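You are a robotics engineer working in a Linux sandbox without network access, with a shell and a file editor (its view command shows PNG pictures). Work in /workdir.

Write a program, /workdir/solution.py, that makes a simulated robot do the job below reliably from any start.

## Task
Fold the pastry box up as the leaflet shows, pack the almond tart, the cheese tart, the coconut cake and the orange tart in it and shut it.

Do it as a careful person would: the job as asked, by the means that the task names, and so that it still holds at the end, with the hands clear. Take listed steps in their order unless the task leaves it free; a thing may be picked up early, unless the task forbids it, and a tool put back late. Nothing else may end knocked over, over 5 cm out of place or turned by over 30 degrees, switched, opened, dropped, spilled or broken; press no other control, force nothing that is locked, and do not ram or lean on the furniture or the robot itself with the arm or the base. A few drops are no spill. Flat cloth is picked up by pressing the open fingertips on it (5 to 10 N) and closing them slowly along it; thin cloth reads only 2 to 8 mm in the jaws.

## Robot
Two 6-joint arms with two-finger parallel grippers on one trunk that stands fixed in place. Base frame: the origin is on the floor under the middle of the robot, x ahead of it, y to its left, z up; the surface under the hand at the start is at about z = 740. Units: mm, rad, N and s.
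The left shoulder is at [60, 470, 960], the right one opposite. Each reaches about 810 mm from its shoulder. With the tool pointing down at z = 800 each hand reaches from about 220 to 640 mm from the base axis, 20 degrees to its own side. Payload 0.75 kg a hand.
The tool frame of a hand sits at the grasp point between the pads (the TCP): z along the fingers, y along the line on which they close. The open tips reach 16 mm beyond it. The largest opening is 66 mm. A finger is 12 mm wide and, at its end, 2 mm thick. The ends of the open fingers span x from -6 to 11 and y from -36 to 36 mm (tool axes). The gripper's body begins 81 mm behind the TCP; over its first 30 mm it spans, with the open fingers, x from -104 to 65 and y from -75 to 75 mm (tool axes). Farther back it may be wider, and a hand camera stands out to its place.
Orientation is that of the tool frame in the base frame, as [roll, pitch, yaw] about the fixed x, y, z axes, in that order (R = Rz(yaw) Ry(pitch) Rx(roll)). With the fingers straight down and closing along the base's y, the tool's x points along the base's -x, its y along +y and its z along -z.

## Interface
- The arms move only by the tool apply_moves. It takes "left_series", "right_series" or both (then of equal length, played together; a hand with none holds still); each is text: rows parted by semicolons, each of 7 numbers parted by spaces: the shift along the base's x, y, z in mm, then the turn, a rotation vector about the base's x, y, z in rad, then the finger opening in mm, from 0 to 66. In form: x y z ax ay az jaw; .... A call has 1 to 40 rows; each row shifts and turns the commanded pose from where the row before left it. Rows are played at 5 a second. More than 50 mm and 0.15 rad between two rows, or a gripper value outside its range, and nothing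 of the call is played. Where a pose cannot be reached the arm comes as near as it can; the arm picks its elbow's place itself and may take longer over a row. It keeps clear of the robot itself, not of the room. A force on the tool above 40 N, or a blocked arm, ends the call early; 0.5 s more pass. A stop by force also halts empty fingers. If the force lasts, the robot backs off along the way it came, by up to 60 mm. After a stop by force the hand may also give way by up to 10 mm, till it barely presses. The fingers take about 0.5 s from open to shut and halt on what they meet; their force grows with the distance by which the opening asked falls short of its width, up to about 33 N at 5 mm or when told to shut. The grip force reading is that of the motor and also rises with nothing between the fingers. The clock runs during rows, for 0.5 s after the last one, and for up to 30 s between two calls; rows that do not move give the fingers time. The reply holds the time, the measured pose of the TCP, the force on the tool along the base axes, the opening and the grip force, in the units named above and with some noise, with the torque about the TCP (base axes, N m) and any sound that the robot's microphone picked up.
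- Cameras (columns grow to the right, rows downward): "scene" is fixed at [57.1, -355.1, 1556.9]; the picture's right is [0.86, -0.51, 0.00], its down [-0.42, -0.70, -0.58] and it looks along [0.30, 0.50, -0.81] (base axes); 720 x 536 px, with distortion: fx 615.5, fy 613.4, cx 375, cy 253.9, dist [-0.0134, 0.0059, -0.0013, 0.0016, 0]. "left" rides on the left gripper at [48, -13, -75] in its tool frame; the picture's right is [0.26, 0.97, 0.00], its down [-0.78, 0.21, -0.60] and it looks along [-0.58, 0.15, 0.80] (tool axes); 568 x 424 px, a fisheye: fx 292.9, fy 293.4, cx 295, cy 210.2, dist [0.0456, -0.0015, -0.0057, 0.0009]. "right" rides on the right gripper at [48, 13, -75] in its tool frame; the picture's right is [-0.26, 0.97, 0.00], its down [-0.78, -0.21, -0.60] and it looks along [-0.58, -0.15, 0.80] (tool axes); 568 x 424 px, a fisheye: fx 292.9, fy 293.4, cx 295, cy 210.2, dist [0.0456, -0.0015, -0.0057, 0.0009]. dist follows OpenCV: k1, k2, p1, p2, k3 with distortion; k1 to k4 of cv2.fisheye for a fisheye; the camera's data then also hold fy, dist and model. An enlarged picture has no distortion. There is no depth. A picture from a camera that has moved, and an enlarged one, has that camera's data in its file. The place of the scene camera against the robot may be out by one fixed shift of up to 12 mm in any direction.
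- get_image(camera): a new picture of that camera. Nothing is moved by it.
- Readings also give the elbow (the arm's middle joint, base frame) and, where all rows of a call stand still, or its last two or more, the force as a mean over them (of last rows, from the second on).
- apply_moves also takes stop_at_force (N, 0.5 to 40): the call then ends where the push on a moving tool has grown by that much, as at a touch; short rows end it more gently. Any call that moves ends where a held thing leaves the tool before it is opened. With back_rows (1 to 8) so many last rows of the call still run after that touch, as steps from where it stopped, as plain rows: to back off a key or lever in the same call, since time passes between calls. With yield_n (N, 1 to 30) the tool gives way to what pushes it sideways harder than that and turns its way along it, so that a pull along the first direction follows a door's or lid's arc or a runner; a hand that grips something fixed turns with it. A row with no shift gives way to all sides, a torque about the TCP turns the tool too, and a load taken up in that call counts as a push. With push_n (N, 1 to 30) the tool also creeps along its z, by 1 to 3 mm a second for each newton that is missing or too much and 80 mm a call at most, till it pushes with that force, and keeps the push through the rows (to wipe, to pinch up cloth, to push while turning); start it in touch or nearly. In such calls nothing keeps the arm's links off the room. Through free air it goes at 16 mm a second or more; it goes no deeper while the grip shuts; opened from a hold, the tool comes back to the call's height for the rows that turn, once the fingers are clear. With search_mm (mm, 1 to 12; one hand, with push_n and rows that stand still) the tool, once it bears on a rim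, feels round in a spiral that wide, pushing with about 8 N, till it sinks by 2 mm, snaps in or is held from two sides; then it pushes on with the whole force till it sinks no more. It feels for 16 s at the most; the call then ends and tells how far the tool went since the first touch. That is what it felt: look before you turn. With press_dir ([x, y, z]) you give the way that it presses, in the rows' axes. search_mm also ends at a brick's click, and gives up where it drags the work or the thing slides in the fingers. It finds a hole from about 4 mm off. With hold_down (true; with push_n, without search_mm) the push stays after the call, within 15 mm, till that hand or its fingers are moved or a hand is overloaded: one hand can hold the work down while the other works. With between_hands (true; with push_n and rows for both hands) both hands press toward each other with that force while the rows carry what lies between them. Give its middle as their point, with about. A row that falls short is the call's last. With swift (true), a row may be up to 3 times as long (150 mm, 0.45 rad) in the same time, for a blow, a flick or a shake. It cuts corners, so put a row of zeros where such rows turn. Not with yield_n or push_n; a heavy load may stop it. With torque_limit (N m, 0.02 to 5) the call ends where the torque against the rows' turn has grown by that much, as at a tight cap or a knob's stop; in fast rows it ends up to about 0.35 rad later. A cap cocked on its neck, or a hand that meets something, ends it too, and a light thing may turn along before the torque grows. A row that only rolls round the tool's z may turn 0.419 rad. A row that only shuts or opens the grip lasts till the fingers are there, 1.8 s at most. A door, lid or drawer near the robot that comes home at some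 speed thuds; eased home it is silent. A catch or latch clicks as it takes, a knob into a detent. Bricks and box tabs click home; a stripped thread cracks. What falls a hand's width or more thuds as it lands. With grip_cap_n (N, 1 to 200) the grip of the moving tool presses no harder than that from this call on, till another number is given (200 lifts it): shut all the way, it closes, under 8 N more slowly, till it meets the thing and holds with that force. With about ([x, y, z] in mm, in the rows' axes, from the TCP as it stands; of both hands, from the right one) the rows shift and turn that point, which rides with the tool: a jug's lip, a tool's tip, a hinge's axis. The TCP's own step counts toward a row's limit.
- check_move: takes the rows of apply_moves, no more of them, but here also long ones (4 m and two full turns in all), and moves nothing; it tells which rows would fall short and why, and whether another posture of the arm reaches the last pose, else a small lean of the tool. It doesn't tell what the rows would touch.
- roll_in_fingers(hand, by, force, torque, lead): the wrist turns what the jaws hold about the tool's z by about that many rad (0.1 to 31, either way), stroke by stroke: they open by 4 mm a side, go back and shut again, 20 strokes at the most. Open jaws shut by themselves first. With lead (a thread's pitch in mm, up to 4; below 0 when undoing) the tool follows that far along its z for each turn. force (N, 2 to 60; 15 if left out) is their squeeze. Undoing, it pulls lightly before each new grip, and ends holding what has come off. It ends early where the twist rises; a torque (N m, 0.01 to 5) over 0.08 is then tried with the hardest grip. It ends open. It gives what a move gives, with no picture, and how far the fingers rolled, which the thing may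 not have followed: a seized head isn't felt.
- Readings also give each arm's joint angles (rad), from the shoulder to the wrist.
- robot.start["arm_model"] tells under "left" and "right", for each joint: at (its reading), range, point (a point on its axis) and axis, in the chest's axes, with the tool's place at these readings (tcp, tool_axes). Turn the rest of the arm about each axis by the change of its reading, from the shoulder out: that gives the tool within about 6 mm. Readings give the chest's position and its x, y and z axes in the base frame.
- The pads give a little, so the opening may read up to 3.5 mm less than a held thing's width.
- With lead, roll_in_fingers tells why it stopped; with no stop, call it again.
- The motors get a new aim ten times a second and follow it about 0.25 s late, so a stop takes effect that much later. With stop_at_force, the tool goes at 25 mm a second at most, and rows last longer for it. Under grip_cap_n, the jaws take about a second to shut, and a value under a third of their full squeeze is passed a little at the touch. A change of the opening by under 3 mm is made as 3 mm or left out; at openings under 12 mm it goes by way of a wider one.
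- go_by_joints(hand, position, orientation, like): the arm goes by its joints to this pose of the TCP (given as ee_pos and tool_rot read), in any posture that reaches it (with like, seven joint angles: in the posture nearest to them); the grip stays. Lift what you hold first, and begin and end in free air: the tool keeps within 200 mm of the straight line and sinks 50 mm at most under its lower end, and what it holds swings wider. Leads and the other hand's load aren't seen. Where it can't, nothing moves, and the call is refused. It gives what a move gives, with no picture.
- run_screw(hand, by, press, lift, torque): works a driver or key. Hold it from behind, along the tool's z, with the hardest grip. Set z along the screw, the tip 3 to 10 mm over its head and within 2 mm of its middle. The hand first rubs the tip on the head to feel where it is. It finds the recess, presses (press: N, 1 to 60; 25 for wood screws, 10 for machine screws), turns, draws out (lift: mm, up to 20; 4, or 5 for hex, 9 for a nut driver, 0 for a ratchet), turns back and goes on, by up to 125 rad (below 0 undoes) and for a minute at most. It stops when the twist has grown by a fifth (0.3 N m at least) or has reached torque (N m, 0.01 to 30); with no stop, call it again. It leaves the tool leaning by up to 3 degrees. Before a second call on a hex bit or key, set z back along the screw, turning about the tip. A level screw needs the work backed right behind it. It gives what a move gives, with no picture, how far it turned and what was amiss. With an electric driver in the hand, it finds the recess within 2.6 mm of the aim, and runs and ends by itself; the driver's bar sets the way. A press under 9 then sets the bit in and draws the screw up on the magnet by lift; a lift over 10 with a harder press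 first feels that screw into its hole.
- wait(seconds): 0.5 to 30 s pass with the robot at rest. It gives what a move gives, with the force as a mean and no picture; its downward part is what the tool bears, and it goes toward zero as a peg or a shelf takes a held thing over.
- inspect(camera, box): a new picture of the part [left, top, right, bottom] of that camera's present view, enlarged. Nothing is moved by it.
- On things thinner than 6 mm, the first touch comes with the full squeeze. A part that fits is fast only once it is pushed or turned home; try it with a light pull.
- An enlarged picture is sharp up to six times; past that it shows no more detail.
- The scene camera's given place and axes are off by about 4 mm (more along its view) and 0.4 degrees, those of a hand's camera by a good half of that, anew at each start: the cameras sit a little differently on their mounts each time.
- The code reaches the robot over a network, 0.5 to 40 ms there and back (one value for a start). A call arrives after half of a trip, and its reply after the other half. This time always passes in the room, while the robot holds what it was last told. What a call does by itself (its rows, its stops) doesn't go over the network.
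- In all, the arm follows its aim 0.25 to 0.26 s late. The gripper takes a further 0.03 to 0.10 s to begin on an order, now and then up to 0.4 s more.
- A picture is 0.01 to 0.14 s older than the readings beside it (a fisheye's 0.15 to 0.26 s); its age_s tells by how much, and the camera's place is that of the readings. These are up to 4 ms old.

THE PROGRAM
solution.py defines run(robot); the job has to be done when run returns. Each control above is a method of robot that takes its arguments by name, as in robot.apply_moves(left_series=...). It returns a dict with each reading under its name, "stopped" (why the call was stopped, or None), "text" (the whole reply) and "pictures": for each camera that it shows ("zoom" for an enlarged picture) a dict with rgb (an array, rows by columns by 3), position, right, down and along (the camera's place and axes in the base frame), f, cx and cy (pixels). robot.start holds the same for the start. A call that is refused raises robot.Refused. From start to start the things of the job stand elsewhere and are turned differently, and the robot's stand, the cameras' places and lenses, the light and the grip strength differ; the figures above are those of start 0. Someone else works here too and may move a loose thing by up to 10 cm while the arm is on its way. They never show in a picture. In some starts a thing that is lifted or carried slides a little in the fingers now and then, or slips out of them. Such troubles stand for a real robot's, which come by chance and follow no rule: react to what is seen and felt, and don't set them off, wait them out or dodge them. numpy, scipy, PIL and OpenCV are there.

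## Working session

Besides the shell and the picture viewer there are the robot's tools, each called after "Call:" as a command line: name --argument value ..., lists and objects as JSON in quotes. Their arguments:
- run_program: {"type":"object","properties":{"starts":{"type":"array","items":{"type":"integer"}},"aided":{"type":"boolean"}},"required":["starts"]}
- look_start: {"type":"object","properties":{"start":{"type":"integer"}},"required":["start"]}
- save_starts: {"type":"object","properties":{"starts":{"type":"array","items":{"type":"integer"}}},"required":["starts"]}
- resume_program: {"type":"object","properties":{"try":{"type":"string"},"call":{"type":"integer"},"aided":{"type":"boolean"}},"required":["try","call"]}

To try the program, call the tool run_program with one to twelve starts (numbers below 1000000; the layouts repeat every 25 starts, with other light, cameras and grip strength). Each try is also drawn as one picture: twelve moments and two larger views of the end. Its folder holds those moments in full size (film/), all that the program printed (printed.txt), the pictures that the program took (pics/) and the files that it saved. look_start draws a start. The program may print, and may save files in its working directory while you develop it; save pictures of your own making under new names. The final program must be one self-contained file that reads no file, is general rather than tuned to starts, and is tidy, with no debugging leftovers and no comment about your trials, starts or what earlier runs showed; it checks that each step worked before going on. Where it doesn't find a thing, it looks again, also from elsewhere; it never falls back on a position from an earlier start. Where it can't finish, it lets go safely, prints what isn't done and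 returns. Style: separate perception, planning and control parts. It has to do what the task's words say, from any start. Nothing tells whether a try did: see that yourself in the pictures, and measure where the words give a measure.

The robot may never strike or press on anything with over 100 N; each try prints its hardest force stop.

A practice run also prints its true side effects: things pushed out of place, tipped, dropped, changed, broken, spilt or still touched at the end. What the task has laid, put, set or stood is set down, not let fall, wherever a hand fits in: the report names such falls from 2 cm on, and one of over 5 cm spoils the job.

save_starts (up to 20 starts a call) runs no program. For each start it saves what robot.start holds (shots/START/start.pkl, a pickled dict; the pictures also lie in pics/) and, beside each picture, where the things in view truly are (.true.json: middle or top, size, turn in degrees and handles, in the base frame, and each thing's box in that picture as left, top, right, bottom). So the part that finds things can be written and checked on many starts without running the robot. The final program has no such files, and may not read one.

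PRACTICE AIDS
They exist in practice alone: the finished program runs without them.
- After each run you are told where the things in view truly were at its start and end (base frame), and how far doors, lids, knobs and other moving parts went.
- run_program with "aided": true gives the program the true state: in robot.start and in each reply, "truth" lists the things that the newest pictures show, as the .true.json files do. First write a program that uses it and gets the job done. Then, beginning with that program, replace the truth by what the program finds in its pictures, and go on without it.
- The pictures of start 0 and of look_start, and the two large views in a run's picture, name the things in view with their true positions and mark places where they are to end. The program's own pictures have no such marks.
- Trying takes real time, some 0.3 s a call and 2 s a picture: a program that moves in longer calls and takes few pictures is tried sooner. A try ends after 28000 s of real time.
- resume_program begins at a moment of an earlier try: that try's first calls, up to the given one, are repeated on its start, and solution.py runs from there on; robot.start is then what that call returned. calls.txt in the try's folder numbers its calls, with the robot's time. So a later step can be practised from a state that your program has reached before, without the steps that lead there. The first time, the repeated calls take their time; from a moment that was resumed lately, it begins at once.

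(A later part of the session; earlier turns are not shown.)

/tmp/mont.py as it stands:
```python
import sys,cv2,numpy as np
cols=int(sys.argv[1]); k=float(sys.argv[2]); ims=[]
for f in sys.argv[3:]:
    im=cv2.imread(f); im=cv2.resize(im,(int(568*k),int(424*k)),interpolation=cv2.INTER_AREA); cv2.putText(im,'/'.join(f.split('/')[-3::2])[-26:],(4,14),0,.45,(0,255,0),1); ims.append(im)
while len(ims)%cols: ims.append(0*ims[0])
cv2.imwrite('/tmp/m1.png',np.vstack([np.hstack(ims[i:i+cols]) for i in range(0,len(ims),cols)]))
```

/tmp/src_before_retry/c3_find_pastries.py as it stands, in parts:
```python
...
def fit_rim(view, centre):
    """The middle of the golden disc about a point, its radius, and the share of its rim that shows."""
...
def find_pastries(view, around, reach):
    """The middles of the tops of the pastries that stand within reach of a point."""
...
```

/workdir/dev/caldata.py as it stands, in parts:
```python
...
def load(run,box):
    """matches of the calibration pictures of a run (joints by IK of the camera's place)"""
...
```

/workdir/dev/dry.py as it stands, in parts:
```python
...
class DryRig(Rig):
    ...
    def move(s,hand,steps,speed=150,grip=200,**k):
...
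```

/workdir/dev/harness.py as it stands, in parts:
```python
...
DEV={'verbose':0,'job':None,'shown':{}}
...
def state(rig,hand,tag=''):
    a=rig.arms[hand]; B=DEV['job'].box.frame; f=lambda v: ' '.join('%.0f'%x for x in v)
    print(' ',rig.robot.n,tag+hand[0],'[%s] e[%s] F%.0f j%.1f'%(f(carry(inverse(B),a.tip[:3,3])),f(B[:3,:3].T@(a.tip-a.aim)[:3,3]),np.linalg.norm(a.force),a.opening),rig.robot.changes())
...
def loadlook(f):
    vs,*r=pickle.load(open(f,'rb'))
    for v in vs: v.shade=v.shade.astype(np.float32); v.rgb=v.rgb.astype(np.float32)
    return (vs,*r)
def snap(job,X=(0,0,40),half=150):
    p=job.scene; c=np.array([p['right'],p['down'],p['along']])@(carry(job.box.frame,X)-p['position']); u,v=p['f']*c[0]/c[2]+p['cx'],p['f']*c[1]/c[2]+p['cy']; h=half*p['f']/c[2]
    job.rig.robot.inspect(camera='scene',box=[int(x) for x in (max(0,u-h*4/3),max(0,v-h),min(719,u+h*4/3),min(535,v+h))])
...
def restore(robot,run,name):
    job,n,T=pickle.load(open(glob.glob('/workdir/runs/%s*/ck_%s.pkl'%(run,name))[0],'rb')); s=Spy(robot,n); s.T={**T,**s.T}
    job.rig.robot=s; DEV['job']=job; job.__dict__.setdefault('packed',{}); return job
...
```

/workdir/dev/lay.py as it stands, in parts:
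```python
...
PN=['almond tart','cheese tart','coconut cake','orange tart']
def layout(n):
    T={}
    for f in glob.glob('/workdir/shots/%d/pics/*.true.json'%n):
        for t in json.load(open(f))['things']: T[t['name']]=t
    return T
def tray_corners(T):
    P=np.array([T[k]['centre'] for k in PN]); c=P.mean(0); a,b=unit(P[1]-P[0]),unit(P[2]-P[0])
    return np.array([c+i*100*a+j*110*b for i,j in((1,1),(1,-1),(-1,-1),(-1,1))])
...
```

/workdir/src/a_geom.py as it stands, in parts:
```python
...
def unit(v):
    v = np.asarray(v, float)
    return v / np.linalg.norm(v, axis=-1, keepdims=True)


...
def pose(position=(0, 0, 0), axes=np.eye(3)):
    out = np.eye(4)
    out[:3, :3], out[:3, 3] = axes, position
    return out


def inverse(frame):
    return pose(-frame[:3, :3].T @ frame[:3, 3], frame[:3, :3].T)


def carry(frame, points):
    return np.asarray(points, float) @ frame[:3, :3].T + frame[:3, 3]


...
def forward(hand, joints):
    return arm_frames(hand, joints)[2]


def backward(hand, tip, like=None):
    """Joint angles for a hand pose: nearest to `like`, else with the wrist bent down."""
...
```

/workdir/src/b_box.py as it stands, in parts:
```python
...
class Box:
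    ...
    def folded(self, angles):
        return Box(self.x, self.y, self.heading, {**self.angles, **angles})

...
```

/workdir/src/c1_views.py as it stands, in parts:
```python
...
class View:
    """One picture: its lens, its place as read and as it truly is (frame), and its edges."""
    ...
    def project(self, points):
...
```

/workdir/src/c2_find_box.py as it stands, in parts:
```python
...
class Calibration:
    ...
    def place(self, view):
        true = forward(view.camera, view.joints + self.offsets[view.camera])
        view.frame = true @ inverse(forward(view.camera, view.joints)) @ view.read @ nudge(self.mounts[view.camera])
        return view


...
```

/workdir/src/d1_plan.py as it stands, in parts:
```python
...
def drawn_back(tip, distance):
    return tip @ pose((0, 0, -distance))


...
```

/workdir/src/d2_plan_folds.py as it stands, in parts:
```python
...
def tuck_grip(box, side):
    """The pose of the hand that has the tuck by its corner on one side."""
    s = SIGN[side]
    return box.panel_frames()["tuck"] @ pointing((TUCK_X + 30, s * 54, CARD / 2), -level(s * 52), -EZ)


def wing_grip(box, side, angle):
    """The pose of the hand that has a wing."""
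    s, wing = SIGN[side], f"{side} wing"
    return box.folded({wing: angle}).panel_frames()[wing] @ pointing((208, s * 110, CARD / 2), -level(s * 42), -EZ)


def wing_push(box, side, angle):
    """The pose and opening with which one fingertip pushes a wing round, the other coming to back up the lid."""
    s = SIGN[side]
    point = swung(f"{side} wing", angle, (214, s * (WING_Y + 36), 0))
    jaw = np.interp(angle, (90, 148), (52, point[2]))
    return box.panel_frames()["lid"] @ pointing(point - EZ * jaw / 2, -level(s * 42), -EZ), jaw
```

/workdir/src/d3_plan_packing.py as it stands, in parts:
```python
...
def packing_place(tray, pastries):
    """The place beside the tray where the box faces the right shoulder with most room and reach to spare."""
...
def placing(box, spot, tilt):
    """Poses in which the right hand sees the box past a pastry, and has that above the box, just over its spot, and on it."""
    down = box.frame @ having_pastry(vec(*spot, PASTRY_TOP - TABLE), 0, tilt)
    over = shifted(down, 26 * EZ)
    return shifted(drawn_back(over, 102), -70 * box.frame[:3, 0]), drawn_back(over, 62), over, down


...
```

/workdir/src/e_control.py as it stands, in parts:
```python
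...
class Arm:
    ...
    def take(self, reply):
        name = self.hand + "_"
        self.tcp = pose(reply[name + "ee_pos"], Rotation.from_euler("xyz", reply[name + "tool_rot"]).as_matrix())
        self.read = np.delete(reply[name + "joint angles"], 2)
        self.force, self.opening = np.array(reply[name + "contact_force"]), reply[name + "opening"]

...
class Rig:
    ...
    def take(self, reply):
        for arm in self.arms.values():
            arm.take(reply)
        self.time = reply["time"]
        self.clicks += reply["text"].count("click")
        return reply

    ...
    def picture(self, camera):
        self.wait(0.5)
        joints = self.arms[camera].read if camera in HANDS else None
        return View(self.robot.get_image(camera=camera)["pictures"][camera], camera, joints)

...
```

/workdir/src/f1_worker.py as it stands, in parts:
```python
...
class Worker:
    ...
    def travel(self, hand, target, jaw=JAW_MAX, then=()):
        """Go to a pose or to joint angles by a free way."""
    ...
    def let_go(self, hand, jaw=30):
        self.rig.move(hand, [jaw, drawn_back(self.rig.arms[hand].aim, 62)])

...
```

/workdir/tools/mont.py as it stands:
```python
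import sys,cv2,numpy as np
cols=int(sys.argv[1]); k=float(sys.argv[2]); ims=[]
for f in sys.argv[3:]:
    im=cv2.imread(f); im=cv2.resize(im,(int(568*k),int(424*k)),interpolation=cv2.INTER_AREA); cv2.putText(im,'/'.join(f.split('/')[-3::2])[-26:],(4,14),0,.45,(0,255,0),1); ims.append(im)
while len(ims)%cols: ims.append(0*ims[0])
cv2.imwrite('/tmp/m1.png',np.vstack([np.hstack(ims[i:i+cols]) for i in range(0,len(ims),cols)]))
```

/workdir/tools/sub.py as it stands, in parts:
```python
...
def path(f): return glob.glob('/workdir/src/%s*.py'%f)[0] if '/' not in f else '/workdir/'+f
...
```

```bash
cd /workdir && cat dev/lay.py; cat dev/dry.py; sed -n 1,60p dev/clear.py
```

```text
"""true layouts: tray, pastries per layout"""
from harness import *
import json
PN=['almond tart','cheese tart','coconut cake','orange tart']
def layout(n):
    T={}
    for f in glob.glob('/workdir/shots/%d/pics/*.true.json'%n):
        for t in json.load(open(f))['things']: T[t['name']]=t
    return T
def tray_corners(T):
    P=np.array([T[k]['centre'] for k in PN]); c=P.mean(0); a,b=unit(P[1]-P[0]),unit(P[2]-P[0])
    return np.array([c+i*100*a+j*110*b for i,j in((1,1),(1,-1),(-1,-1),(-1,1))])
if __name__=='__main__':
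    for n in range(25):
        T=layout(n); C=tray_corners(T); o=np.argsort(-C[:,1]); print(n,C.mean(0)[:2].round(),C[o[0],:2].round(),C[o[1],:2].round(),[k for k in T if not k.startswith('pastry box') and k not in PN])
"""kinematic dry run: dry.py [-v] [first step] layouts..."""
from clear import *
import harness as H
LAY=[(307,180,0),(311,190,37),(382,119,27),(356,138,15),(392,252,34),(391,218,27),(324,266,0),(371,314,-32),(317,289,18),(392,125,28),(317,126,20),(394,248,11),(370,218,23),(298,160,-5),(307,248,-31),(331,312,-3),(320,123,7),(325,208,-16),(337,141,-26),(340,333,-27),(355,163,15),(354,265,-25),(344,112,-22),(303,73,-10),(327,240,31)]
V={'on':False}
class DryRig(Rig):
    def __init__(s):
        s.arms={h:Arm(h) for h in HANDS}; s.time=0; s.clicks=0; s.robot=s; s.n=0
        for h,a in s.arms.items(): a.goal=a.read=PARKED[h]; a.force=np.zeros(3)
    def reset(s,*a): pass
    def wait(s,t): s.time+=t
    def move(s,hand,steps,speed=150,grip=200,**k):
        a=s.arms[hand]; sm=a.sample(steps,speed); s.time+=len(sm)/5+.5; s.n+=1; s.clicks+=1
        qs=np.array([q for q,j in sm]); who=sys._getframe(1).f_code.co_name
        st=min(stand_gaps(arm_points(hand,q,j)).min() for q,j in sm); warn=''
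        if st<12: warn+=' STAND %.0f'%st
        if not all(within_range(q,.075) for q in qs): warn+=' NEARLIMIT'
        if np.abs(qs[:,4]).min()<rad(10): warn+=' SINGULAR'
        o=s.arms[OTHER[hand]]; from scipy.spatial import cKDTree; T=cKDTree(arm_points(o.hand,o.goal,o.jaw)); d=min(T.query(arm_points(hand,q,j))[0].min() for q,j in sm)
        if d<(45 if V['on'] else 12): warn+=' ARMS %.0f'%d
        if V['on']:
            c=min(clearance(hand,q,j,s.job.box) for q,j in sm)[1]
            print('  ',who,hand[0],len(sm),deg(qs[-1]).round().astype(int),c[:90],warn)
        elif warn: print('  ',who,hand[0],deg(qs[-1]).round().astype(int),warn)
        a.goal=a.read=sm[-1][0]; a.jaw=sm[-1][1]; a.opening=max(a.jaw,2)
class DryJob(Job):
    def __init__(s,lay):
        s.rig=DryRig(); s.rig.job=s; s.left,s.right=s.rig.arms.values(); s.box=Box(*lay); s.packed={}; s.unsure=[]; s.taken_at=None
    def view(s,hand): s.rig.time+=.5
    def survey(s): s.view_from('right',table_gaze(TRAY_TARGETS[0])); return {k:vec(*s.T[k]['centre'][:2],PASTRY_TOP) for k in PASTRIES if k not in s.packed}
    def has_pastry(s): return True
from lay import layout,tray_corners
H.find_pastries=lambda v,top,r:[top]
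H.follow_box=lambda views,box,unsure:(box,1)
H.note=lambda *a:None
if __name__=='__main__':
    a=sys.argv[1:]; first=int(a[0]); 
    for l in [int(x) for x in a[1:]] or range(25):
        job=DryJob(LAY[l]); job.T=layout(l); C=tray_corners(job.T); H.find_tray=lambda *a:np.linspace(C,np.roll(C,1,0),12).reshape(-1,3); print('layout',l)
        try:
            for i,(name,step) in list(enumerate(job.steps()))[1:(2 if first<0 else 99)]:
                V['on']=0<first<=i
                if V['on']: print('##',i,name,'t=%.0f'%job.rig.time)
                step()
        except Failed as e: print('FAILED',name,e,[f.name for f in traceback.extract_tb(e.__traceback__)][2:])
    print('t',job.rig.time)
"""offline clearance checks"""
from harness import *
OBST=NAMES+['table','stand']; NF=2*len(FINGER)
def clearance(hand,q,jaw,box,skip=(),limit=10):
    g=gaps(arm_points(hand,q,jaw),box); out=[]
    for n,row in zip(OBST,g):
        if n not in skip: out.append((row[:NF].min(),'f/'+n))
        i=NF+row[NF:].argmin(); b=HAND_BODY[hand]
        k='fore' if i-NF>=len(b) else 'd405' if b[i-NF,0]<-40 else 'cube' if b[i-NF,0]>25 and b[i-NF,2]>-110 else 'rail' if b[i-NF,2]>=-113 else 'body'
        out.append((row[i],k+'/'+n))
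    out.sort(); return out[0][0],' '.join('%s %.0f'%(n,d) for d,n in out if d<limit)
def check(hand,items,skip=(),limit=10,q=None,quiet=False):
    worst=99
    for tag,tip,jaw,box in items:
        try: q=backward(hand,tip,q)
        except Unreachable:
            if not quiet: print(tag,'unreachable')
            worst=-99; continue
        d,s=clearance(hand,q,jaw,box,skip,limit); ok=within_range(q,0.1); worst=min(worst,d if ok else -50)
        if not quiet: print(tag,deg(q).round().astype(int),'' if ok else 'LIMIT',s)
    return worst
def optimise(hand,stages,make,grid,skip=(),cap=15,bend=14,w=0.03):
    """stages: list of args; make(stage,params)->(tip,jaw,box) or None; DP over params"""
    import itertools
    P=list(itertools.product(*grid)); layers=[]
    for st in stages:
        L=[]
        for p in P:
            m=make(st,p)
            if m is None: continue
            try: q=backward(hand,m[0])
            except Unreachable: continue
            if not within_range(q,.15) or q[4]<rad(bend): continue
            d,s=clearance(hand,q,m[1],m[2],skip,cap)
            if d>-1: L.append((p,q,min(d,cap),s))
        if not L: print('none at',st); return
        layers.append(L)
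    cost=np.array([(cap-l[2])**2/10 for l in layers[0]]); back=[]
    for A,B in zip(layers,layers[1:]):
        qa,qb=deg([l[1] for l in A]),deg([l[1] for l in B]); c=cost[:,None]+w*((qa[:,None]-qb)**2).sum(2)/20
        back.append(c.argmin(0)); cost=c.min(0)+np.array([(cap-l[2])**2/10 for l in B])
    i=cost.argmin(); idx=[i]
    for b in back[::-1]: i=b[i]; idx.append(i)
    for st,L,i in zip(stages,layers,idx[::-1]): print(st,L[i][0],deg(L[i][1]).round().astype(int),L[i][3])
```

```bash
cd /workdir && cat > /tmp/pp.py <<'E'
from lay import *
for n in range(25):
    T=layout(n); C=tray_corners(T); o=np.argsort(-C[:,1]); tops=[vec(*T[k]['centre'][:2],PASTRY_TOP) for k in PN]
    tray=np.linspace(C,np.roll(C,1,0),12).reshape(-1,3)
    p=packing_place(tray,tops); b=Box(*p)
    room=(np.abs(carry(inverse(b.frame),tray))[:,:2]-(WALL_X,OUTER_Y)).max(1).min()
    q=[deg(backward('right',placing(b,*s)[-1])) for s in SPOTS]
    print(n,C.mean(0)[:2].round(),C[o[0],:2].round(),C[o[1],:2].round(),'place',np.round(p),'room %.0f'%room,'sh',[int(x[1]) for x in q], 'far %.0f'%max(np.linalg.norm((t-SHOULDER['right'])[:2]) for t in tops))
E
tools/py /tmp/pp.py
```

```text
0 [ 434. -184.] [521. -64.] [322. -86.] place [326.  74.  89.] room 73 sh [58, 52, 55, 48] far 535
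1 [ 383. -146.] [438.  -8.] [250. -79.] place [318.  86.  90.] room 28 sh [60, 53, 56, 50] far 520
2 [ 395. -235.] [ 505. -135.] [ 285. -135.] place [326.  74.  89.] room 139 sh [58, 52, 55, 48] far 476
3 [ 392. -254.] [ 309. -131.] [ 507. -160.] place [326.  74.  89.] room 139 sh [58, 52, 55, 48] far 463
4 [ 461. -132.] [456.  16.] [ 312. -123.] place [318.  86.  90.] room 29 sh [60, 53, 56, 50] far 574
5 [ 382. -128.] [321.   7.] [523. -80.] place [334. 101.  69.] room 26 sh [61, 59, 57, 55] far 530
6 [ 383. -106.] [446.  28.] [242. -55.] place [310.  98.  91.] room 21 sh [62, 55, 58, 51] far 552
7 [439. -77.] [484.  64.] [294. -45.] place [310. 107.  87.] room 17 sh [63, 57, 59, 53] far 607
8 [333. -74.] [441.  29.] [221.  22.] place [306. 107.  92.] room 16 sh [64, 56, 60, 53] far 547
9 [ 532. -250.] [ 439. -133.] [ 656. -168.] place [326.  74.  89.] room 139 sh [58, 52, 55, 48] far 588
10 [ 305. -214.] [393. -93.] [ 177. -140.] place [326.  74.  89.] room 100 sh [58, 52, 55, 48] far 421
11 [ 443. -124.] [346. -12.] [564. -38.] place [330.  86.  84.] room 29 sh [60, 55, 56, 51] far 583
12 [ 372. -116.] [269.  -9.] [489. -23.] place [326.  89.  85.] room 31 sh [60, 55, 56, 51] far 539
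13 [ 378. -228.] [ 299. -102.] [ 510. -161.] place [326.  74.  89.] room 110 sh [58, 52, 55, 48] far 466
14 [ 381. -147.] [491. -47.] [271. -47.] place [326.  74.  89.] room 52 sh [58, 52, 55, 48] far 523
15 [356. -70.] [440.  53.] [242.  26.] place [298. 116.  93.] room 8 sh [66, 58, 62, 54] far 565
16 [ 320. -244.] [ 408. -124.] [ 209. -144.] place [326.  74.  89.] room 130 sh [58, 52, 55, 48] far 410
17 [ 376. -133.] [422.   9.] [240. -73.] place [314.  95.  91.] room 21 sh [62, 55, 58, 51] far 524
18 [ 402. -232.] [450. -91.] [ 267. -171.] place [326.  74.  89.] room 96 sh [58, 52, 55, 48] far 472
19 [ 358. -150.] [265. -34.] [464. -47.] place [326.  74.  89.] room 42 sh [58, 52, 55, 48] far 504
20 [ 376. -245.] [ 313. -110.] [ 516. -194.] place [326.  74.  89.] room 118 sh [58, 52, 55, 48] far 453
21 [ 378. -142.] [274. -36.] [494. -47.] place [326.  74.  89.] room 45 sh [58, 52, 55, 48] far 524
22 [ 406. -223.] [ 502. -109.] [ 302. -118.] place [326.  74.  89.] room 113 sh [58, 52, 55, 48] far 491
23 [ 392. -281.] [ 497. -177.] [ 278. -185.] place [326.  74.  89.] room 181 sh [58, 52, 55, 48] far 447
24 [ 411. -140.] [306. -36.] [525. -44.] place [326.  74.  89.] room 44 sh [58, 52, 55, 48] far 549
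```

```bash
cd /workdir && ls runs/068_start20 | grep -v look_ | grep -v ck_; cat > /tmp/inhand.py <<'E'
from harness import *
ims=[]
for f in sorted(glob.glob('/workdir/runs/06[78]*/look_[45]*.pkl')):
    vs,box,unsure,b,T=loadlook(f)
    if len(vs)!=1: continue
    v=vs[0]; job=pickle.load(open(os.path.dirname(f)+'/ck_14.pkl','rb'))[0]
    tip=forward('right',v.joints+job.right.offsets)
    top=carry(tip,(1.7,0,-11))+2*EZ
    c,r,sh=fit_rim(v,top); c,r,sh=fit_rim(v,c)
    print(f[14:],'tilt %.0f'%deg(np.arccos(-tip[2,2])),box.frame[:3,:3].T@(c-top),'%.1f %.2f'%(r,sh))
    im=v.rgb[:,:,::-1].astype(np.uint8).copy()
    for p in v.project(top+SPOKES*26): cv2.circle(im,tuple(np.rint(p).astype(int).tolist()),2,(255,0,0),-1)
    for p in v.project(c+SPOKES*r): cv2.circle(im,tuple(np.rint(p).astype(int).tolist()),2,(0,255,0),-1)
    ims.append(im[20:300,140:440])
while len(ims)%5: ims.append(0*ims[0])
cv2.imwrite('/tmp/m1.png',np.vstack([np.hstack(ims[i:i+5]) for i in range(0,len(ims),5)]))
E
tools/py /tmp/inhand.py
```

```text
calls.txt
film
film.png
lag.pkl
pics
printed.txt
solution.py
067_start20/look_426.pkl tilt 14 [-1.7 -0.9  0. ] 26.1 0.39
068_start15/look_455.pkl tilt 30 [-2.4  1.3  0. ] 27.2 0.50
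068_start15/look_493.pkl tilt 30 [0.8 0.2 0. ] 27.5 0.25
068_start15/look_531.pkl tilt 30 [-0. -0.  0.] 27.5 0.47
068_start15/look_564.pkl tilt 30 [-1.6  0.6  0. ] 26.9 0.25
068_start2/look_458.pkl tilt 15 [-0.8  0.5  0. ] 26.3 0.44
068_start20/look_446.pkl tilt 14 [-3.3  0.1  0. ] 25.8 0.39
068_start23/look_475.pkl tilt 29 [ 7.8 -0.5  0. ] 28.1 0.33
068_start23/look_501.pkl tilt 29 [-1.1  0.3  0. ] 26.4 0.47
068_start23/look_526.pkl tilt 14 [-1.9 -0.8  0. ] 26.0 0.56
068_start23/look_553.pkl tilt 15 [-0.3  0.8  0. ] 26.5 0.61
068_start7/look_464.pkl tilt 30 [-4.3  3.1  0. ] 25.7 0.36
068_start7/look_490.pkl tilt 30 [-1.9  0.5  0. ] 26.9 0.47
068_start7/look_514.pkl tilt 15 [-2.1  1.3  0. ] 25.8 0.50
068_start7/look_542.pkl tilt 15 [-0.8  1.4  0. ] 26.0 0.58
```

View /tmp/m1.png

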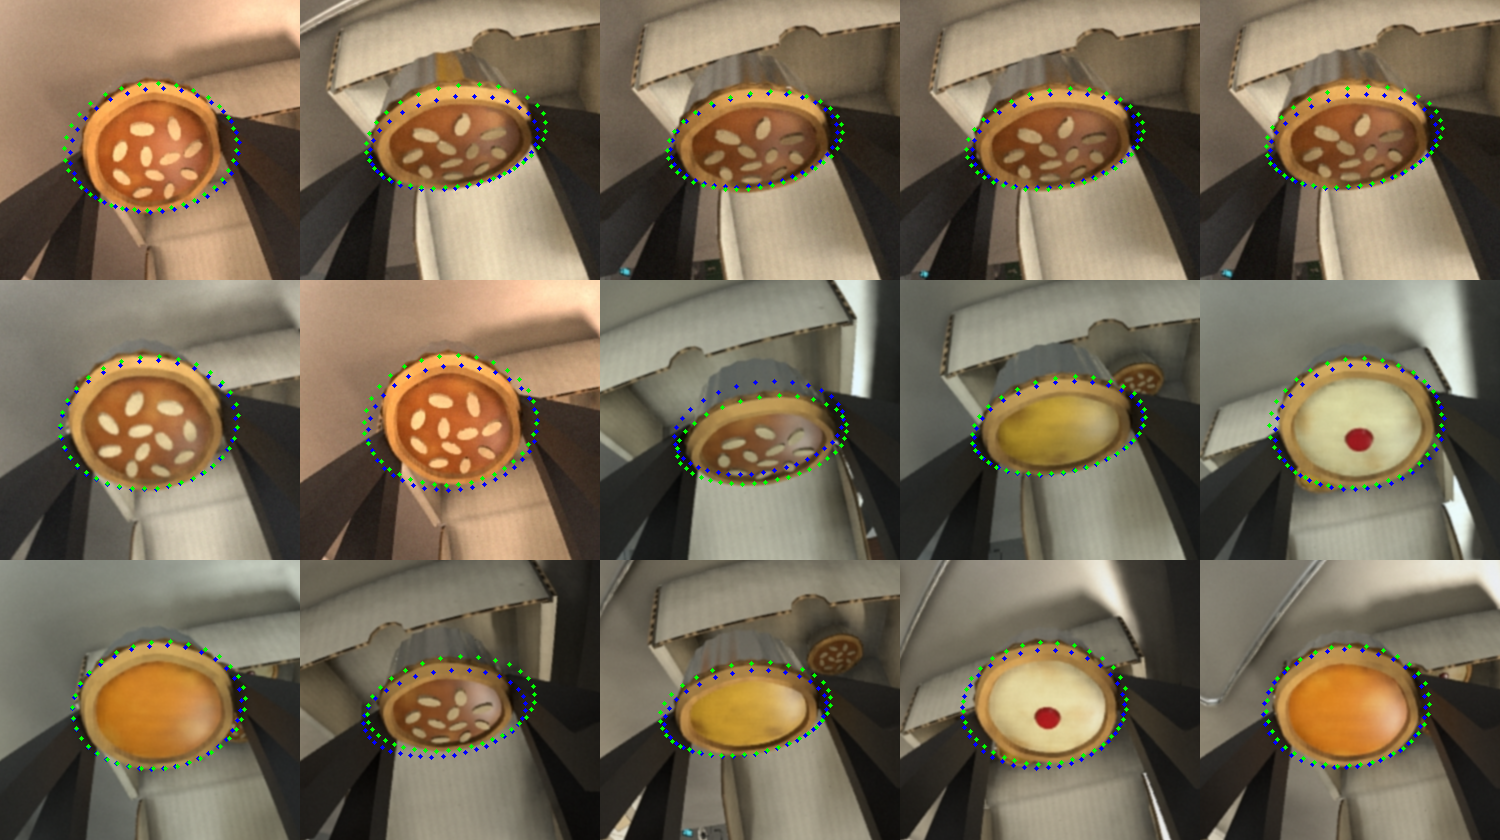

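```bash
cd /workdir && for s in 2 7 15 20 23; do echo "= $s"; sed -n '/## 12/,/## 13/p' runs/068_start$s/printed.txt | grep -v "LOOK\|^=\|^#" | grep "=" | cut -c1-120; done; grep -n "^ *36[5-9]\|^ *370" runs/068_start0/calls.txt | cut -c1-160; sed -n '/## 11/,/## 12/p' runs/068_start0/printed.txt | tail -4 | cut -c1-200
```

```text
= 2
  358 r [69 55 220] e[-1 1 -2] F16 j51.3 box=(361,190,742,166,0) B=89.3
  363 l [59 -109 143] e[0 -1 0] F11 j1.8 box=(360,193,742,167,0) Rw=22.2
  364 l [44 -147 189] e[0 -1 -0] F8 j29.8 Rw=20.8
  366 l [54 -76 150] e[-4 -5 1] F7 j45.9 box=(375,186,744,165,2) tuck=2.8 Rw=109.4
  367 l [55 -73 149] e[-3 -2 0] F7 j45.9 Rw=114.7
  368 l [57 -72 149] e[-1 -1 0] F3 j45.9 Rw=119.1
  369 l [64 -52 148] e[4 -0 -1] F13 j21.0 box=(369,190,745,167,3) Rw=159.8
  371 l [62 -50 149] e[2 2 0] F4 j21.0 Rw=158.1
  372 l [61 -50 150] e[1 2 0] F5 j21.0 Rw=156.2
  373 wait l [60 -51 150] e[0 1 1] F2 j21.0 Rw=154.0
  374 l [65 -100 149] e[0 1 -0] F11 j50.8 Rw=91.1
  376 r [71 104 260] e[1 1 0] F16 j29.8 box=(368,190,742,167,0) tuck=1.0
  382 r [67 111 143] e[-1 1 -0] F15 j1.9 box=(366,191,744,167,2) Lw=0.0
  383 r [56 109 144] e[-1 1 1] F18 j1.8 box=(362,192,742,167,0) Lw=21.9
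  384 r [39 147 189] e[-2 1 0] F17 j29.8 Lw=20.1
  386 r [53 74 147] e[-4 3 -2] F19 j45.6 box=(365,196,742,168,0) Lw=100.5
  387 r [52 72 148] e[-4 1 -1] F18 j45.6 Lw=102.8
  388 r [53 72 148] e[-3 1 -1] F16 j45.6 Lw=104.4
  389 r [56 69 150] e[-1 -2 1] F3 j45.6 Lw=109.8
  390 r [57 52 149] e[-1 -0 1] F20 j21.4 Lw=146.6
  391 wait l [67 -57 220] e[0 -3 -2] F4 j1.8 box=(363,195,742,167,0) Lw=148.0
  392 r [69 98 152] e[5 -3 3] F18 j51.1 box=(361,193,742,166,0) Lw=88.4
= 7
  357 r [69 56 220] e[-0 2 -2] F16 j49.9 box=(365,211,742,166,0) B=89.4 lid=-0.4
  362 l [57 -108 142] e[1 0 -1] F11 j1.8 Rw=21.7
  363 l [44 -148 189] e[2 -2 -1] F7 j29.7 Rw=20.2
  365 l [55 -76 149] e[-1 -5 -1] F8 j45.8 box=(377,207,746,165,4) tuck=2.2 Rw=110.7
  366 l [56 -73 149] e[-0 -2 -0] F10 j45.5 Rw=117.6
  367 l [57 -54 149] e[-1 -2 -1] F10 j19.4 box=(374,208,744,166,3) Rw=154.4
  368 l [58 -51 148] e[-1 1 -1] F11 j22.4 Rw=152.8
  369 wait l [58 -50 149] e[-0 1 -1] F7 j22.4 box=(374,210,745,166,3)
  370 l [65 -96 150] e[3 5 1] F10 j51.0 Rw=92.1
  372 r [71 104 256] e[1 1 -3] F16 j29.7 box=(373,210,742,166,0) tuck=1.0
  375 l [54 -54 220] e[-1 -0 -1] F5 j1.8 lid=1.5
  378 r [57 110 142] e[-3 0 -1] F11 j2.0 box=(371,210,742,166,0)
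  379 r [45 109 142] e[-4 1 0] F21 j1.8 box=(368,211,742,167,0) lid=2.8 Lw=21.6
  382 r [44 73 148] e[-5 2 -1] F19 j45.8 box=(371,215,742,168,0) Lw=105.0
  383 r [43 71 148] e[-5 0 -1] F11 j45.8 Lw=107.9
  384 r [44 70 148] e[-5 -1 -0] F5 j45.8 Lw=111.0
  386 r [49 54 146] e[-1 2 -2] F20 j21.1 box=(368,214,742,167,0) Lw=149.8
  387 r [50 52 148] e[-0 1 -1] F19 j21.1 Lw=151.7
  388 wait l [54 -56 219] e[-1 -2 -2] F5 j1.8 Lw=154.8
  389 r [63 99 151] e[8 -2 3] F18 j51.3 box=(367,212,742,166,0) Lw=92.7
  391 l [54 -102 260] e[1 1 0] F7 j29.7 lid=1.2
= 15
  349 r [70 56 220] e[0 2 -1] F16 j51.1 box=(347,197,742,166,0) B=89.3
  354 l [58 -109 143] e[1 -1 -0] F11 j2.0 Rw=21.8
  355 l [45 -148 188] e[2 -1 -1] F8 j30.0 Rw=20.4
  357 l [55 -76 150] e[-2 -5 0] F8 j45.5 box=(361,192,748,165,5) tuck=3.1 Rw=110.9
  358 l [55 -72 150] e[-1 -1 1] F6 j45.5 Rw=116.9
  359 l [58 -54 148] e[-0 -2 -1] F10 j21.0 box=(357,195,747,166,4) Rw=153.3
  361 l [65 -98 147] e[2 3 -2] F11 j51.0 box=(355,196,746,166,3) tuck=1.7 Rw=92.4
  363 r [73 103 259] e[1 1 -0] F16 j30.0 box=(354,196,742,166,0)
  366 l [57 -54 218] e[2 -0 -3] F6 j2.0 lid=0.4
  370 r [61 109 143] e[1 -1 -0] F9 j2.0 box=(349,198,742,166,0) lid=2.5
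  371 r [49 107 142] e[-1 -1 -0] F22 j2.0 Lw=21.9
  372 r [30 145 188] e[-1 -2 1] F15 j30.0 Lw=20.3
  374 r [45 73 144] e[-4 2 -4] F8 j45.8 box=(352,204,742,169,0) tuck=0.2 Lw=101.0
  375 r [45 72 146] e[-3 1 -3] F12 j45.8 Lw=103.0
  376 r [46 71 147] e[-3 0 -1] F13 j45.9 Lw=105.5
  377 r [46 70 148] e[-2 -1 -1] F2 j45.9 Lw=107.7
  378 r [48 54 149] e[-3 2 0] F21 j21.0 box=(351,203,742,167,0) Lw=145.8
  379 r [49 52 148] e[-1 0 0] F20 j21.0 Lw=148.5
  380 wait l [55 -58 218] e[-0 -4 -3] F4 j2.0 Lw=150.2
  381 r [62 97 155] e[7 -4 6] F18 j50.8 box=(349,200,742,166,0) Lw=90.0
= 20
  343 r [73 54 219] e[1 0 -3] F17 j51.5 box=(362,199,742,163,0)
  349 l [58 -108 143] e[-1 0 -0] F11 j2.0 box=(360,199,742,163,0) Rw=21.8
  352 l [57 -76 149] e[-2 -5 -1] F13 j45.6 box=(367,196,744,162,2) Rw=106.8
  353 l [57 -73 149] e[-2 -2 -1] F12 j45.6 Rw=112.9
  354 l [58 -71 149] e[-1 -0 -0] F13 j45.6 tuck=1.4 Rw=116.1
  355 l [62 -51 149] e[1 0 0] F13 j21.1 box=(362,199,742,163,1) Rw=154.1
  357 l [70 -96 149] e[4 5 -0] F9 j50.7 Rw=92.9
  362 l [65 -53 220] e[-1 1 -2] F8 j2.0 tuck=0.1
  365 r [68 109 142] e[1 -1 -1] F8 j2.0 Lw=-0.4
  366 r [57 108 142] e[0 -0 -1] F20 j2.0 box=(360,199,742,164,0) Lw=21.3
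  369 r [52 73 145] e[-4 2 -4] F21 j46.0 box=(368,207,742,167,0) Lw=98.1
  370 r [52 70 147] e[-4 -1 -2] F5 j46.0 Lw=103.2
  371 r [53 70 147] e[-3 -1 -2] F1 j46.0 Lw=104.4
  373 r [59 54 151] e[1 2 2] F21 j21.4 box=(364,204,742,164,0) Lw=147.0
  375 wait l [64 -56 220] e[-2 -2 -1] F6 j2.0 Lw=149.9
  376 r [71 100 153] e[8 -1 4] F19 j51.1 box=(362,202,742,164,0) Lw=89.6
= 23
  369 r [66 56 220] e[-1 2 -2] F15 j51.2 box=(366,194,742,165,0) B=89.6 lid=0.6
  376 l [55 -108 143] e[-1 0 -0] F12 j1.9 box=(368,193,742,164,0) Rw=20.8
  379 l [54 -76 149] e[-2 -5 -0] F4 j45.7 box=(373,191,744,164,2) Rw=109.5
  380 l [54 -75 150] e[-2 -4 1] F5 j45.7 Rw=113.0
  381 l [54 -71 150] e[-1 -0 1] F4 j45.6 Rw=118.4
  382 l [58 -50 147] e[0 2 -2] F13 j21.2 box=(369,193,742,165,1) lid=-0.9 Rw=155.3
  383 l [59 -49 148] e[1 3 -2] F10 j21.2 tuck=1.3
  384 l [61 -49 148] e[4 3 -1] F5 j21.2 box=(365,196,742,165,0)
  386 wait l [59 -51 150] e[2 1 1] F7 j21.4 Rw=154.0
  387 l [59 -101 154] e[-3 0 5] F10 j51.2 Rw=92.2
  392 l [58 -54 221] e[0 -0 -0] F8 j1.9 box=(367,197,742,165,0) lid=2.8 tuck=-0.2
  395 r [62 109 144] e[0 -1 1] F14 j1.9 Lw=-0.1
  396 r [49 109 142] e[-2 1 -0] F20 j1.9 Lw=20.8
  399 r [46 74 147] e[-5 3 -1] F19 j46.1 box=(371,201,742,167,0) Lw=98.7
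  400 r [48 72 148] e[-2 1 -1] F17 j46.2 Lw=103.3
  401 r [47 70 147] e[-3 -1 -1] F2 j46.2 Lw=105.7
  403 r [49 54 148] e[-3 2 -1] F20 j21.4 Lw=145.3
  404 r [50 52 148] e[-2 1 -0] F19 j21.4 Lw=147.3
  406 wait l [57 -57 221] e[-1 -3 -0] F4 j1.9 Lw=152.4
  407 r [64 99 152] e[7 -2 3] F18 j50.5 box=(368,199,742,166,0) Lw=91.2
  409 l [57 -103 259] e[1 -1 -0] F8 j29.9 lid=1.3
365:365 731.9 s apply_moves
366:366 735.0 s apply_moves
367:367 736.8 s apply_moves
368:368 738.5 s apply_moves
369:369 740.7 s apply_moves
370:370 741.4 s apply_moves
  349 l [-7 -70 104] e[1 -2 0] F12 j66.1 Rt=92.7 Ri=86.6 Rw=1.4
  358 LOOK 0.82 [ 355.2  192.2 -194.3] [360. 196. 165.] F=89 B=92(90) LF=90 RF=90 LB=90 RB=90 Lo=90 Lt=90(93) Li=90(86) Ro=90 Rt=90(93) Ri=90(87) 0.4s
== ck 12 call 358 t 714.8
## 12 folding the wings
```

```bash
cd /workdir && tools/py dev/dry.py 12 0 | sed -n '/## 12/,/## 13/p' | cut -c1-150; cat > solution.py <<'E'
import sys; sys.path.insert(0,'/workdir/dev')
from harness import *
@guarded
def run(robot):
    job=restore(robot,'068_start0',12); DEV['verbose']=1
    s=job; hand,side='left','right'
    s.take(side, tuck_grip(s.box, hand))
    s.take(hand, wing_grip(s.box, side, 0))
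    s.rig.move(hand, [wing_grip(s.box, side, angle) for angle in (26, 52, 22)])
    s.let_go(hand)
    start, s.box = 22, s.box.folded({f"{side} wing": 22})
    first, jaw = wing_push(s.box, side, start - 42)
    s.travel(hand, drawn_back(first, 65), jaw, then=[first]); state(s.rig,'left'); snap(job,(60,0,150),170)
    for a in (22,51,66,81,95,110):
        s.rig.move(hand, [wing_push(s.box, side, a)], 80); state(s.rig,'right'); snap(job,(60,0,150),170)
    s.rig.picture('left'); s.rig.picture('right')
E
```

```text
## 12 folding the wings t=547
   travel r 10 [71 16 93  5 19 -7]  
   take r 3 [71 27 83  5 18 -6]  
   pinch r 4 [71 27 83  5 18 -6] f/tuck -1 
   travel l 33 [  0   0 125  42  74  54]  
   take l 3 [  7   5 130  47  64  51]  
   pinch l 4 [  7   5 130  47  64  51] f/right wing -1 
   fold_wing l 13 [ 11  14 116  38  76  44] f/right wing -1 
   let_go l 5 [  5  12 108  34  87  46] f/right wing -1 
   travel l 6 [  5  -2 138  46  65  49]  
   fold_wing l 8 [ 15   5 129  50  60  57] f/right wing -1 
   fold_wing l 2 [ 18   5 129  52  58  58] f/lid -0 f/tuck -0 f/right wing 0 cube/tuck 8 
   fold_wing l 3 [  9   4 129  48  64  53] f/lid 8 f/right wing 8 f/tuck 8 
   fold_wing l 3 [  0  -1 123  41  76  56]  
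   let_go r 5 [71 16 93  5 19 -7] f/tuck 7 
   travel l 2 [  5  -3 120  50  84  63]  
   take l 3 [ 13  -1 125  55  73  62]  
   pinch l 4 [ 13  -1 125  55  73  62] f/tuck -1 
   travel r 2 [ 69  16 103  12  20 -13]  
   take r 3 [ 70  26  95  13  17 -13]  
   pinch r 4 [ 70  26  95  13  17 -13] f/left wing -1 
   fold_wing r 15 [ 62  30  90  47  32 -67] f/left wing -1 
   let_go r 5 [ 59  20  96  45  37 -66] f/left wing -1 
   travel r 8 [75 25 97  1 17  2]  
   fold_wing r 8 [ 69  32  83  11  23 -12] f/left wing -1 
   fold_wing r 2 [ 69  36  77  10  25 -10] f/lid -0 f/tuck -0 f/left wing 1 
   fold_wing r 3 [ 69  27  93  13  19 -13] f/lid 8 f/left wing 8 f/tuck 9 
   fold_wing r 3 [ 69  15 101  12  22 -13] f/left wing 10 
   let_go l 5 [  4  -3 120  50  84  63]  
   travel r 12 [ 15 -10  90   0  90   0]  
   travel l 32 [  27   24   77    0   79 -125]  
   travel r 15 [ 54  45  44  -1  81 -67]  
## 13 folding the tuck t=631
```

Call:
resume_program --try "068_start0" --call 358 --aided true

```text
start 0: the program ran to its end; ended at 748 s after 30 calls; force stops 0; side effects: pastry box flap is still touched; pastry box right dust is still touched; picture: runs/069_start0/film.png
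truly, at the start (base frame, mm): pastry box middle [307.0, 180.0, 741.0], turned -90.0 degrees; almond tart middle [473.0, -130.0, 755.0], turned -84.0 degrees; pastry box inside top [311.0, 180.0, 743.0], turned -90.0 degrees; cheese tart middle [383.0, -140.0, 755.0], turned -44.0 degrees; coconut cake middle [484.0, -229.0, 755.0], turned -4.0 degrees; orange tart middle [395.0, -239.0, 755.0], turned 36.0 degrees; pastry box back wall middle [404.0, 181.0, 741.0], turned to -0.0 degrees (shut 90.0, open 0.0); pastry box right back ear middle [404.0, 61.0, 741.0], turned to 0.0 degrees (shut 90.0, open 0.0); pastry box lid middle [500.0, 181.0, 741.0], turned to 0.0 degrees (shut 90.0, open 0.0); pastry box right outer wall middle [308.0, 56.0, 741.0], turned to 0.0 degrees (shut 90.0, open 0.0); pastry box left back ear middle [402.0, 300.0, 741.0], turned to 0.0 degrees (shut 90.0, open 0.0); pastry box right lid wing middle [502.0, 77.0, 741.0], turned to 0.0 degrees (shut 90.0, open 0.0); pastry box right wall top middle [308.0, 22.0, 741.0], turned to 0.0 degrees (shut 90.0, open 0.0); pastry box left outer wall middle [306.0, 304.0, 741.0], turned to 0.0 degrees (shut 90.0, open 0.0); pastry box left lid wing middle [501.0, 286.0, 741.0], turned to 0.0 degrees (shut 90.0, open 0.0); pastry box front wall middle [210.0, 180.0, 741.0], turned to 0.0 degrees (shut 90.0, open 0.0)
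truly, at the end (base frame, mm): pastry box middle [369.0, 193.0, 744.0], turned 74.0 degrees; almond tart middle [473.0, -130.0, 755.0], turned -84.0 degrees; pastry box inside top [365.0, 194.0, 745.0], turned 74.0 degrees; cheese tart middle [383.0, -140.0, 755.0], turned -44.0 degrees; coconut cake middle [484.0, -229.0, 755.0], turned -4.0 degrees; orange tart middle [395.0, -239.0, 755.0], turned 36.0 degrees; pastry box right lid wing middle [340.0, 277.0, 870.0], turned to 112.8 degrees (shut 90.0, open 0.0); pastry box tuck flap middle [298.0, 213.0, 959.0], turned to 2.7 degrees (shut 90.0, open 0.0); pastry box lid middle [300.0, 212.0, 867.0], turned to -0.6 degrees (shut 90.0, open 0.0); pastry box left lid wing middle [272.0, 111.0, 869.0], turned to -0.0 degrees (shut 90.0, open 0.0); pastry box right wall top middle [392.0, 280.0, 804.0], turned to 92.7 degrees (shut 90.0, open 0.0); pastry box right inner wall middle [391.0, 276.0, 774.0], turned to 86.6 degrees (shut 90.0, open 0.0); pastry box right outer wall middle [393.0, 283.0, 774.0], turned to 89.6 degrees (shut 90.0, open 0.0); pastry box back wall middle [304.0, 211.0, 772.0], turned to 89.9 degrees (shut 90.0, open 0.0); pastry box left wall top middle [343.0, 107.0, 805.0], turned to 92.9 degrees (shut 90.0, open 0.0); pastry box front wall middle [432.0, 175.0, 776.0], turned to 90.0 degrees (shut 90.0, open 0.0)
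truly, parts that move: pastry box back wall turns from 90 (shut) to 0 (open) degrees: -0 at the start, -0.1 to 151.9 on the way, 89.9 at the end; pastry box right back ear turns from 90 (shut) to 0 (open) degrees: 0 at the start, -43.6 to 140.5 on the way, 89.6 at the end; pastry box lid turns from 90 (shut) to 0 (open) degrees: 0 at the start, -0.6 to 1.4 on the way, -0.6 at the end; pastry box right outer wall turns from 90 (shut) to 0 (open) degrees: 0 at the start, -3.6 to 90.4 on the way, 89.6 at the end; pastry box left back ear turns from 90 (shut) to 0 (open) degrees: 0 at the start, -44.2 to 149.7 on the way, 89.6 at the end; pastry box right lid wing turns from 90 (shut) to 0 (open) degrees: 0 at the start, -0.7 to 112.8 on the way, 112.8 at the end; pastry box right wall top turns from 90 (shut) to 0 (open) degrees: 0 at the start, -0.3 to 99.3 on the way, 92.7 at the end; pastry box left outer wall turns from 90 (shut) to 0 (open) degrees: 0 at the start, 0 to 90.4 on the way, 89.6 at the end
```

```bash
cd /workdir && grep -v "^ *$" runs/069_start0/printed.txt | cut -c1-130; tools/py tools/mont.py 3 0.8 $(ls runs/069_start0/pics/*.png | tail -9)
```

```text
  360 r [62 58 221] e[-2 4 -0] F15 j51.5 box=(360,196,741,165,0) F=90.0 B=89.9 LF=89.6 RF=89.6 LB=89.6 RB=89.6 Lo=89.6 Lt=92.9 Li=
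  361 r [64 55 219] e[1 1 -3] F15 j51.5 
  362 r [63 53 221] e[-1 -1 -0] F9 j51.5 
  363 r [64 53 221] e[0 -1 -0] F9 j1.7 
  365 l [67 -112 144] e[2 -2 1] F5 j51.0 
  366 l [67 -110 141] e[2 -0 -2] F7 j51.0 
  367 l [65 -109 141] e[1 1 -2] F4 j51.0 
  368 l [65 -109 141] e[0 1 -2] F5 j1.7 Rw=-0.7
  369 l [51 -107 142] e[-2 1 -1] F12 j1.7 box=(363,195,742,164,0) Rw=21.0
  370 l [39 -145 189] e[1 1 0] F7 j29.7 
  371 l [109 -117 149] e[5 -2 -0] F5 j52.4 
  373 l [82 -116 148] e[4 -0 -1] F9 j52.4 
  373 r [64 52 222] e[0 -2 0] F4 j1.7 
  375 l [65 -110 149] e[2 -5 0] F10 j52.1 box=(370,191,742,163,0) Rw=33.0
  375 r [58 52 222] e[-6 -2 0] F5 j2.0 
  377 l [57 -105 149] e[-1 -8 0] F11 j52.1 box=(372,189,742,162,0) Rw=44.6
  377 r [57 52 222] e[-6 -2 0] F6 j2.0 
  379 l [54 -98 149] e[-1 -9 -0] F11 j52.1 Rw=64.3
  379 r [57 52 222] e[-6 -2 0] F5 j2.0 
  381 l [52 -89 149] e[-2 -8 0] F9 j52.4 Rw=87.1
  381 r [57 52 222] e[-6 -2 0] F5 j2.0 
  383 l [51 -77 150] e[-2 -6 1] F3 j46.5 box=(369,193,744,164,2) tuck=2.6 Rw=112.2
  383 r [64 52 222] e[0 -2 0] F4 j1.7 
```

View /tmp/m1.png

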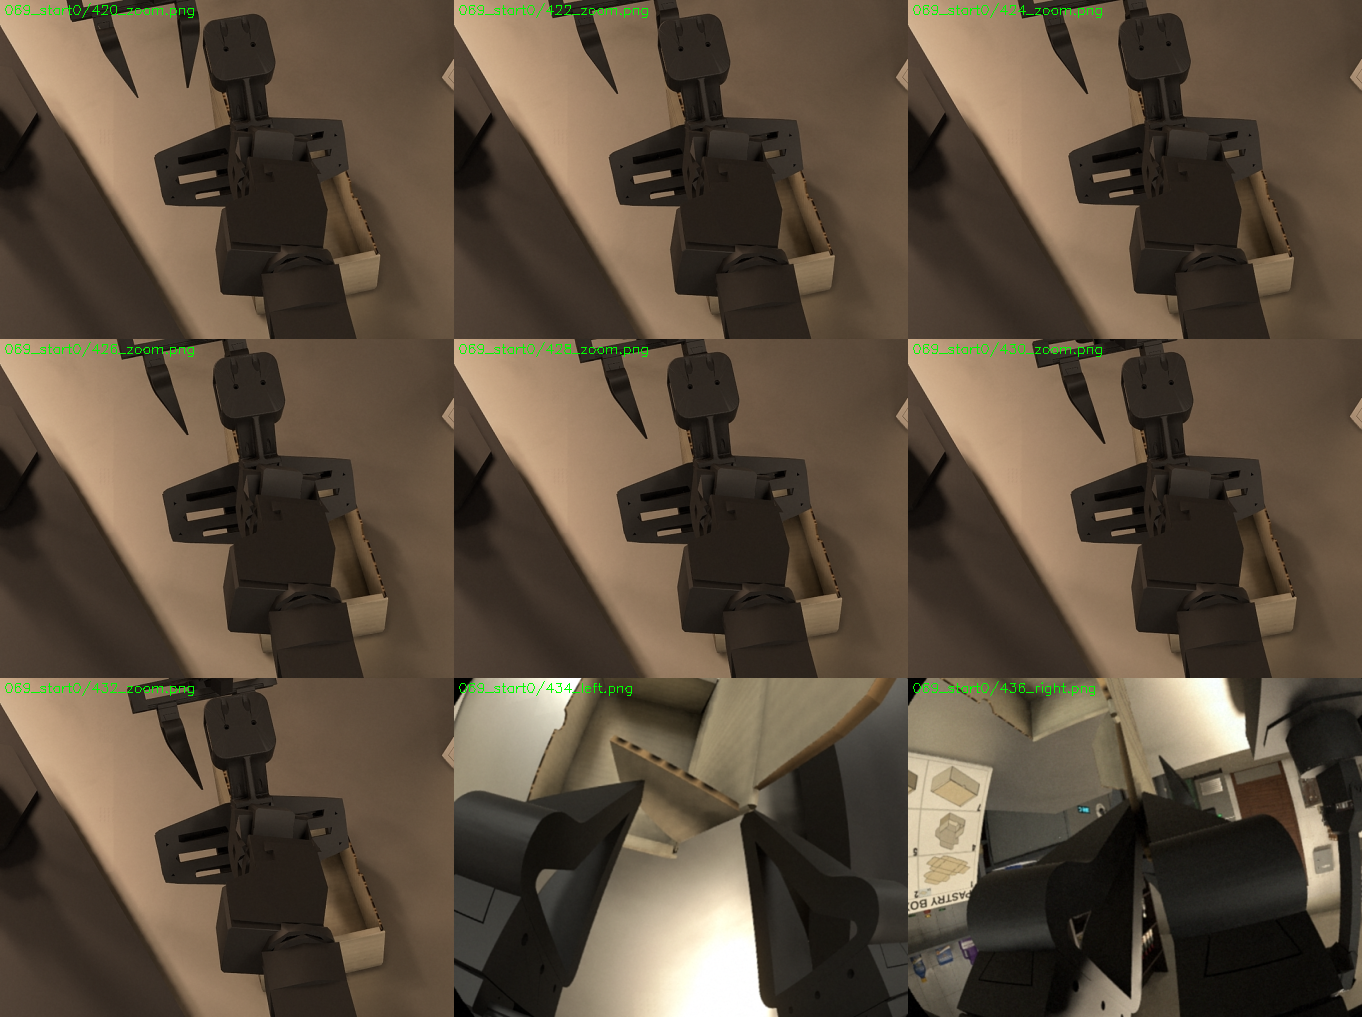

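```bash
cd /workdir && ls -la --time-style=full-iso src/f1_worker.py runs/068_start0/ck_1.pkl | cut -c24-; cat >> dev/harness.py <<'E'
def loadview(png,job=None):
    """a View from a saved picture, placed by a job's calibration"""
    import json
    d=json.load(open(png[:-4]+'.json')); d['rgb']=cv2.imread(png)[:,:,::-1]; hand=png[:-4].split('_')[-1]
    v=View(d,hand)
    if job:
        s=SIGN[hand]; cam=pose((48,-13*s,-75),np.column_stack([unit((.26*s,.97,0)),unit((-.78,.21*s,-.6)),unit((-.58,.15*s,.8))]))
        u,_,w=np.linalg.svd(cam[:3,:3]); cam[:3,:3]=u@w
        v.joints=backward(hand,v.read@inverse(cam)@TCP_TO_TIP); job.calibration.place(v)
    return v
def loadjob(d,n): return pickle.load(open('%s/ck_%s.pkl'%(d,n),'rb'))[0]
E
cat > /tmp/inbox.py <<'E'
from harness import *
ims=[]
for s in (2,20,23,7):
    d='/workdir/runs/068_start%d'%s; job=loadjob(d,15); B=job.box.frame
    for f in sorted(glob.glob(d+'/pics/[56]*_right.png')):
        v=loadview(f,job); c=carry(inverse(B),v.frame[:3,3])
        if not(c[2]<200 and -125<c[0]<-50): continue
        im=v.rgb[:,:,::-1].astype(np.uint8).copy(); im[v.blind>0,0]=160
        out=[]
        for spot,_ in SPOTS:
            p=carry(B,(*spot,24)); cc,r,sh=fit_rim(v,p); n=len(find_pastries(v,p,12))
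            out.append('%d %.2f'%(n,sh))
            for q in v.project(cc+SPOKES*r): cv2.circle(im,tuple(np.rint(q).astype(int).tolist()),1,(0,255,0) if n else (0,0,255),-1)
        print(f[14:],c,out)
        g=np.log((v.rgb[...,1]+25)/(v.rgb[...,2]+25)); g=cv2.cvtColor(np.clip(g*400,0,255).astype(np.uint8),cv2.COLOR_GRAY2BGR)
        ims.append(np.hstack([im[:220,90:450],g[:220,90:450]]))
ims=ims[:10]
while len(ims)%2: ims.append(0*ims[0])
cv2.imwrite('/tmp/m1.png',np.vstack([np.hstack(ims[i:i+2]) for i in range(0,len(ims),2)]))
E
tools/py /tmp/inbox.py
```

```text
t 11103 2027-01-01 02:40:30.821098364 +0000 runs/068_start0/ck_1.pkl
t  6345 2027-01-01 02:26:42.546383241 +0000 src/f1_worker.py
068_start2/pics/517_right.png [-103.7  -20.2  171.6] ['0 0.00', '0 0.00', '0 0.53', '0 0.11']
068_start20/pics/505_right.png [-105.7  -15.4  175.3] ['0 0.00', '0 0.00', '0 0.17', '0 0.14']
068_start23/pics/538_right.png [-77.1  44.8 148.5] ['0 0.00', '1 1.00', '0 0.00', '0 0.00']
068_start23/pics/563_right.png [-72.3 -14.6 151.6] ['1 1.00', '1 0.92', '0 0.00', '0 0.00']
068_start23/pics/591_right.png [-101.7   46.2  177.7] ['0 0.58', '1 0.89', '0 0.14', '1 0.64']
068_start23/pics/618_right.png [-107.4  -16.2  175.4] ['1 1.00', '0 0.58', '0 0.61', '1 0.67']
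068_start7/pics/523_right.png [-82.   49.2 153. ] ['0 0.00', '1 1.00', '0 0.03', '0 0.00']
068_start7/pics/550_right.png [-75.4  -4.6 151. ] ['1 1.00', '1 0.89', '0 0.00', '0 0.00']
068_start7/pics/573_right.png [-102.1   48.8  175.1] ['0 0.56', '1 0.92', '0 0.11', '1 0.75']
068_start7/pics/605_right.png [-104.1  -13.6  186.9] ['1 0.97', '0 0.67', '1 0.72', '1 0.61']
```

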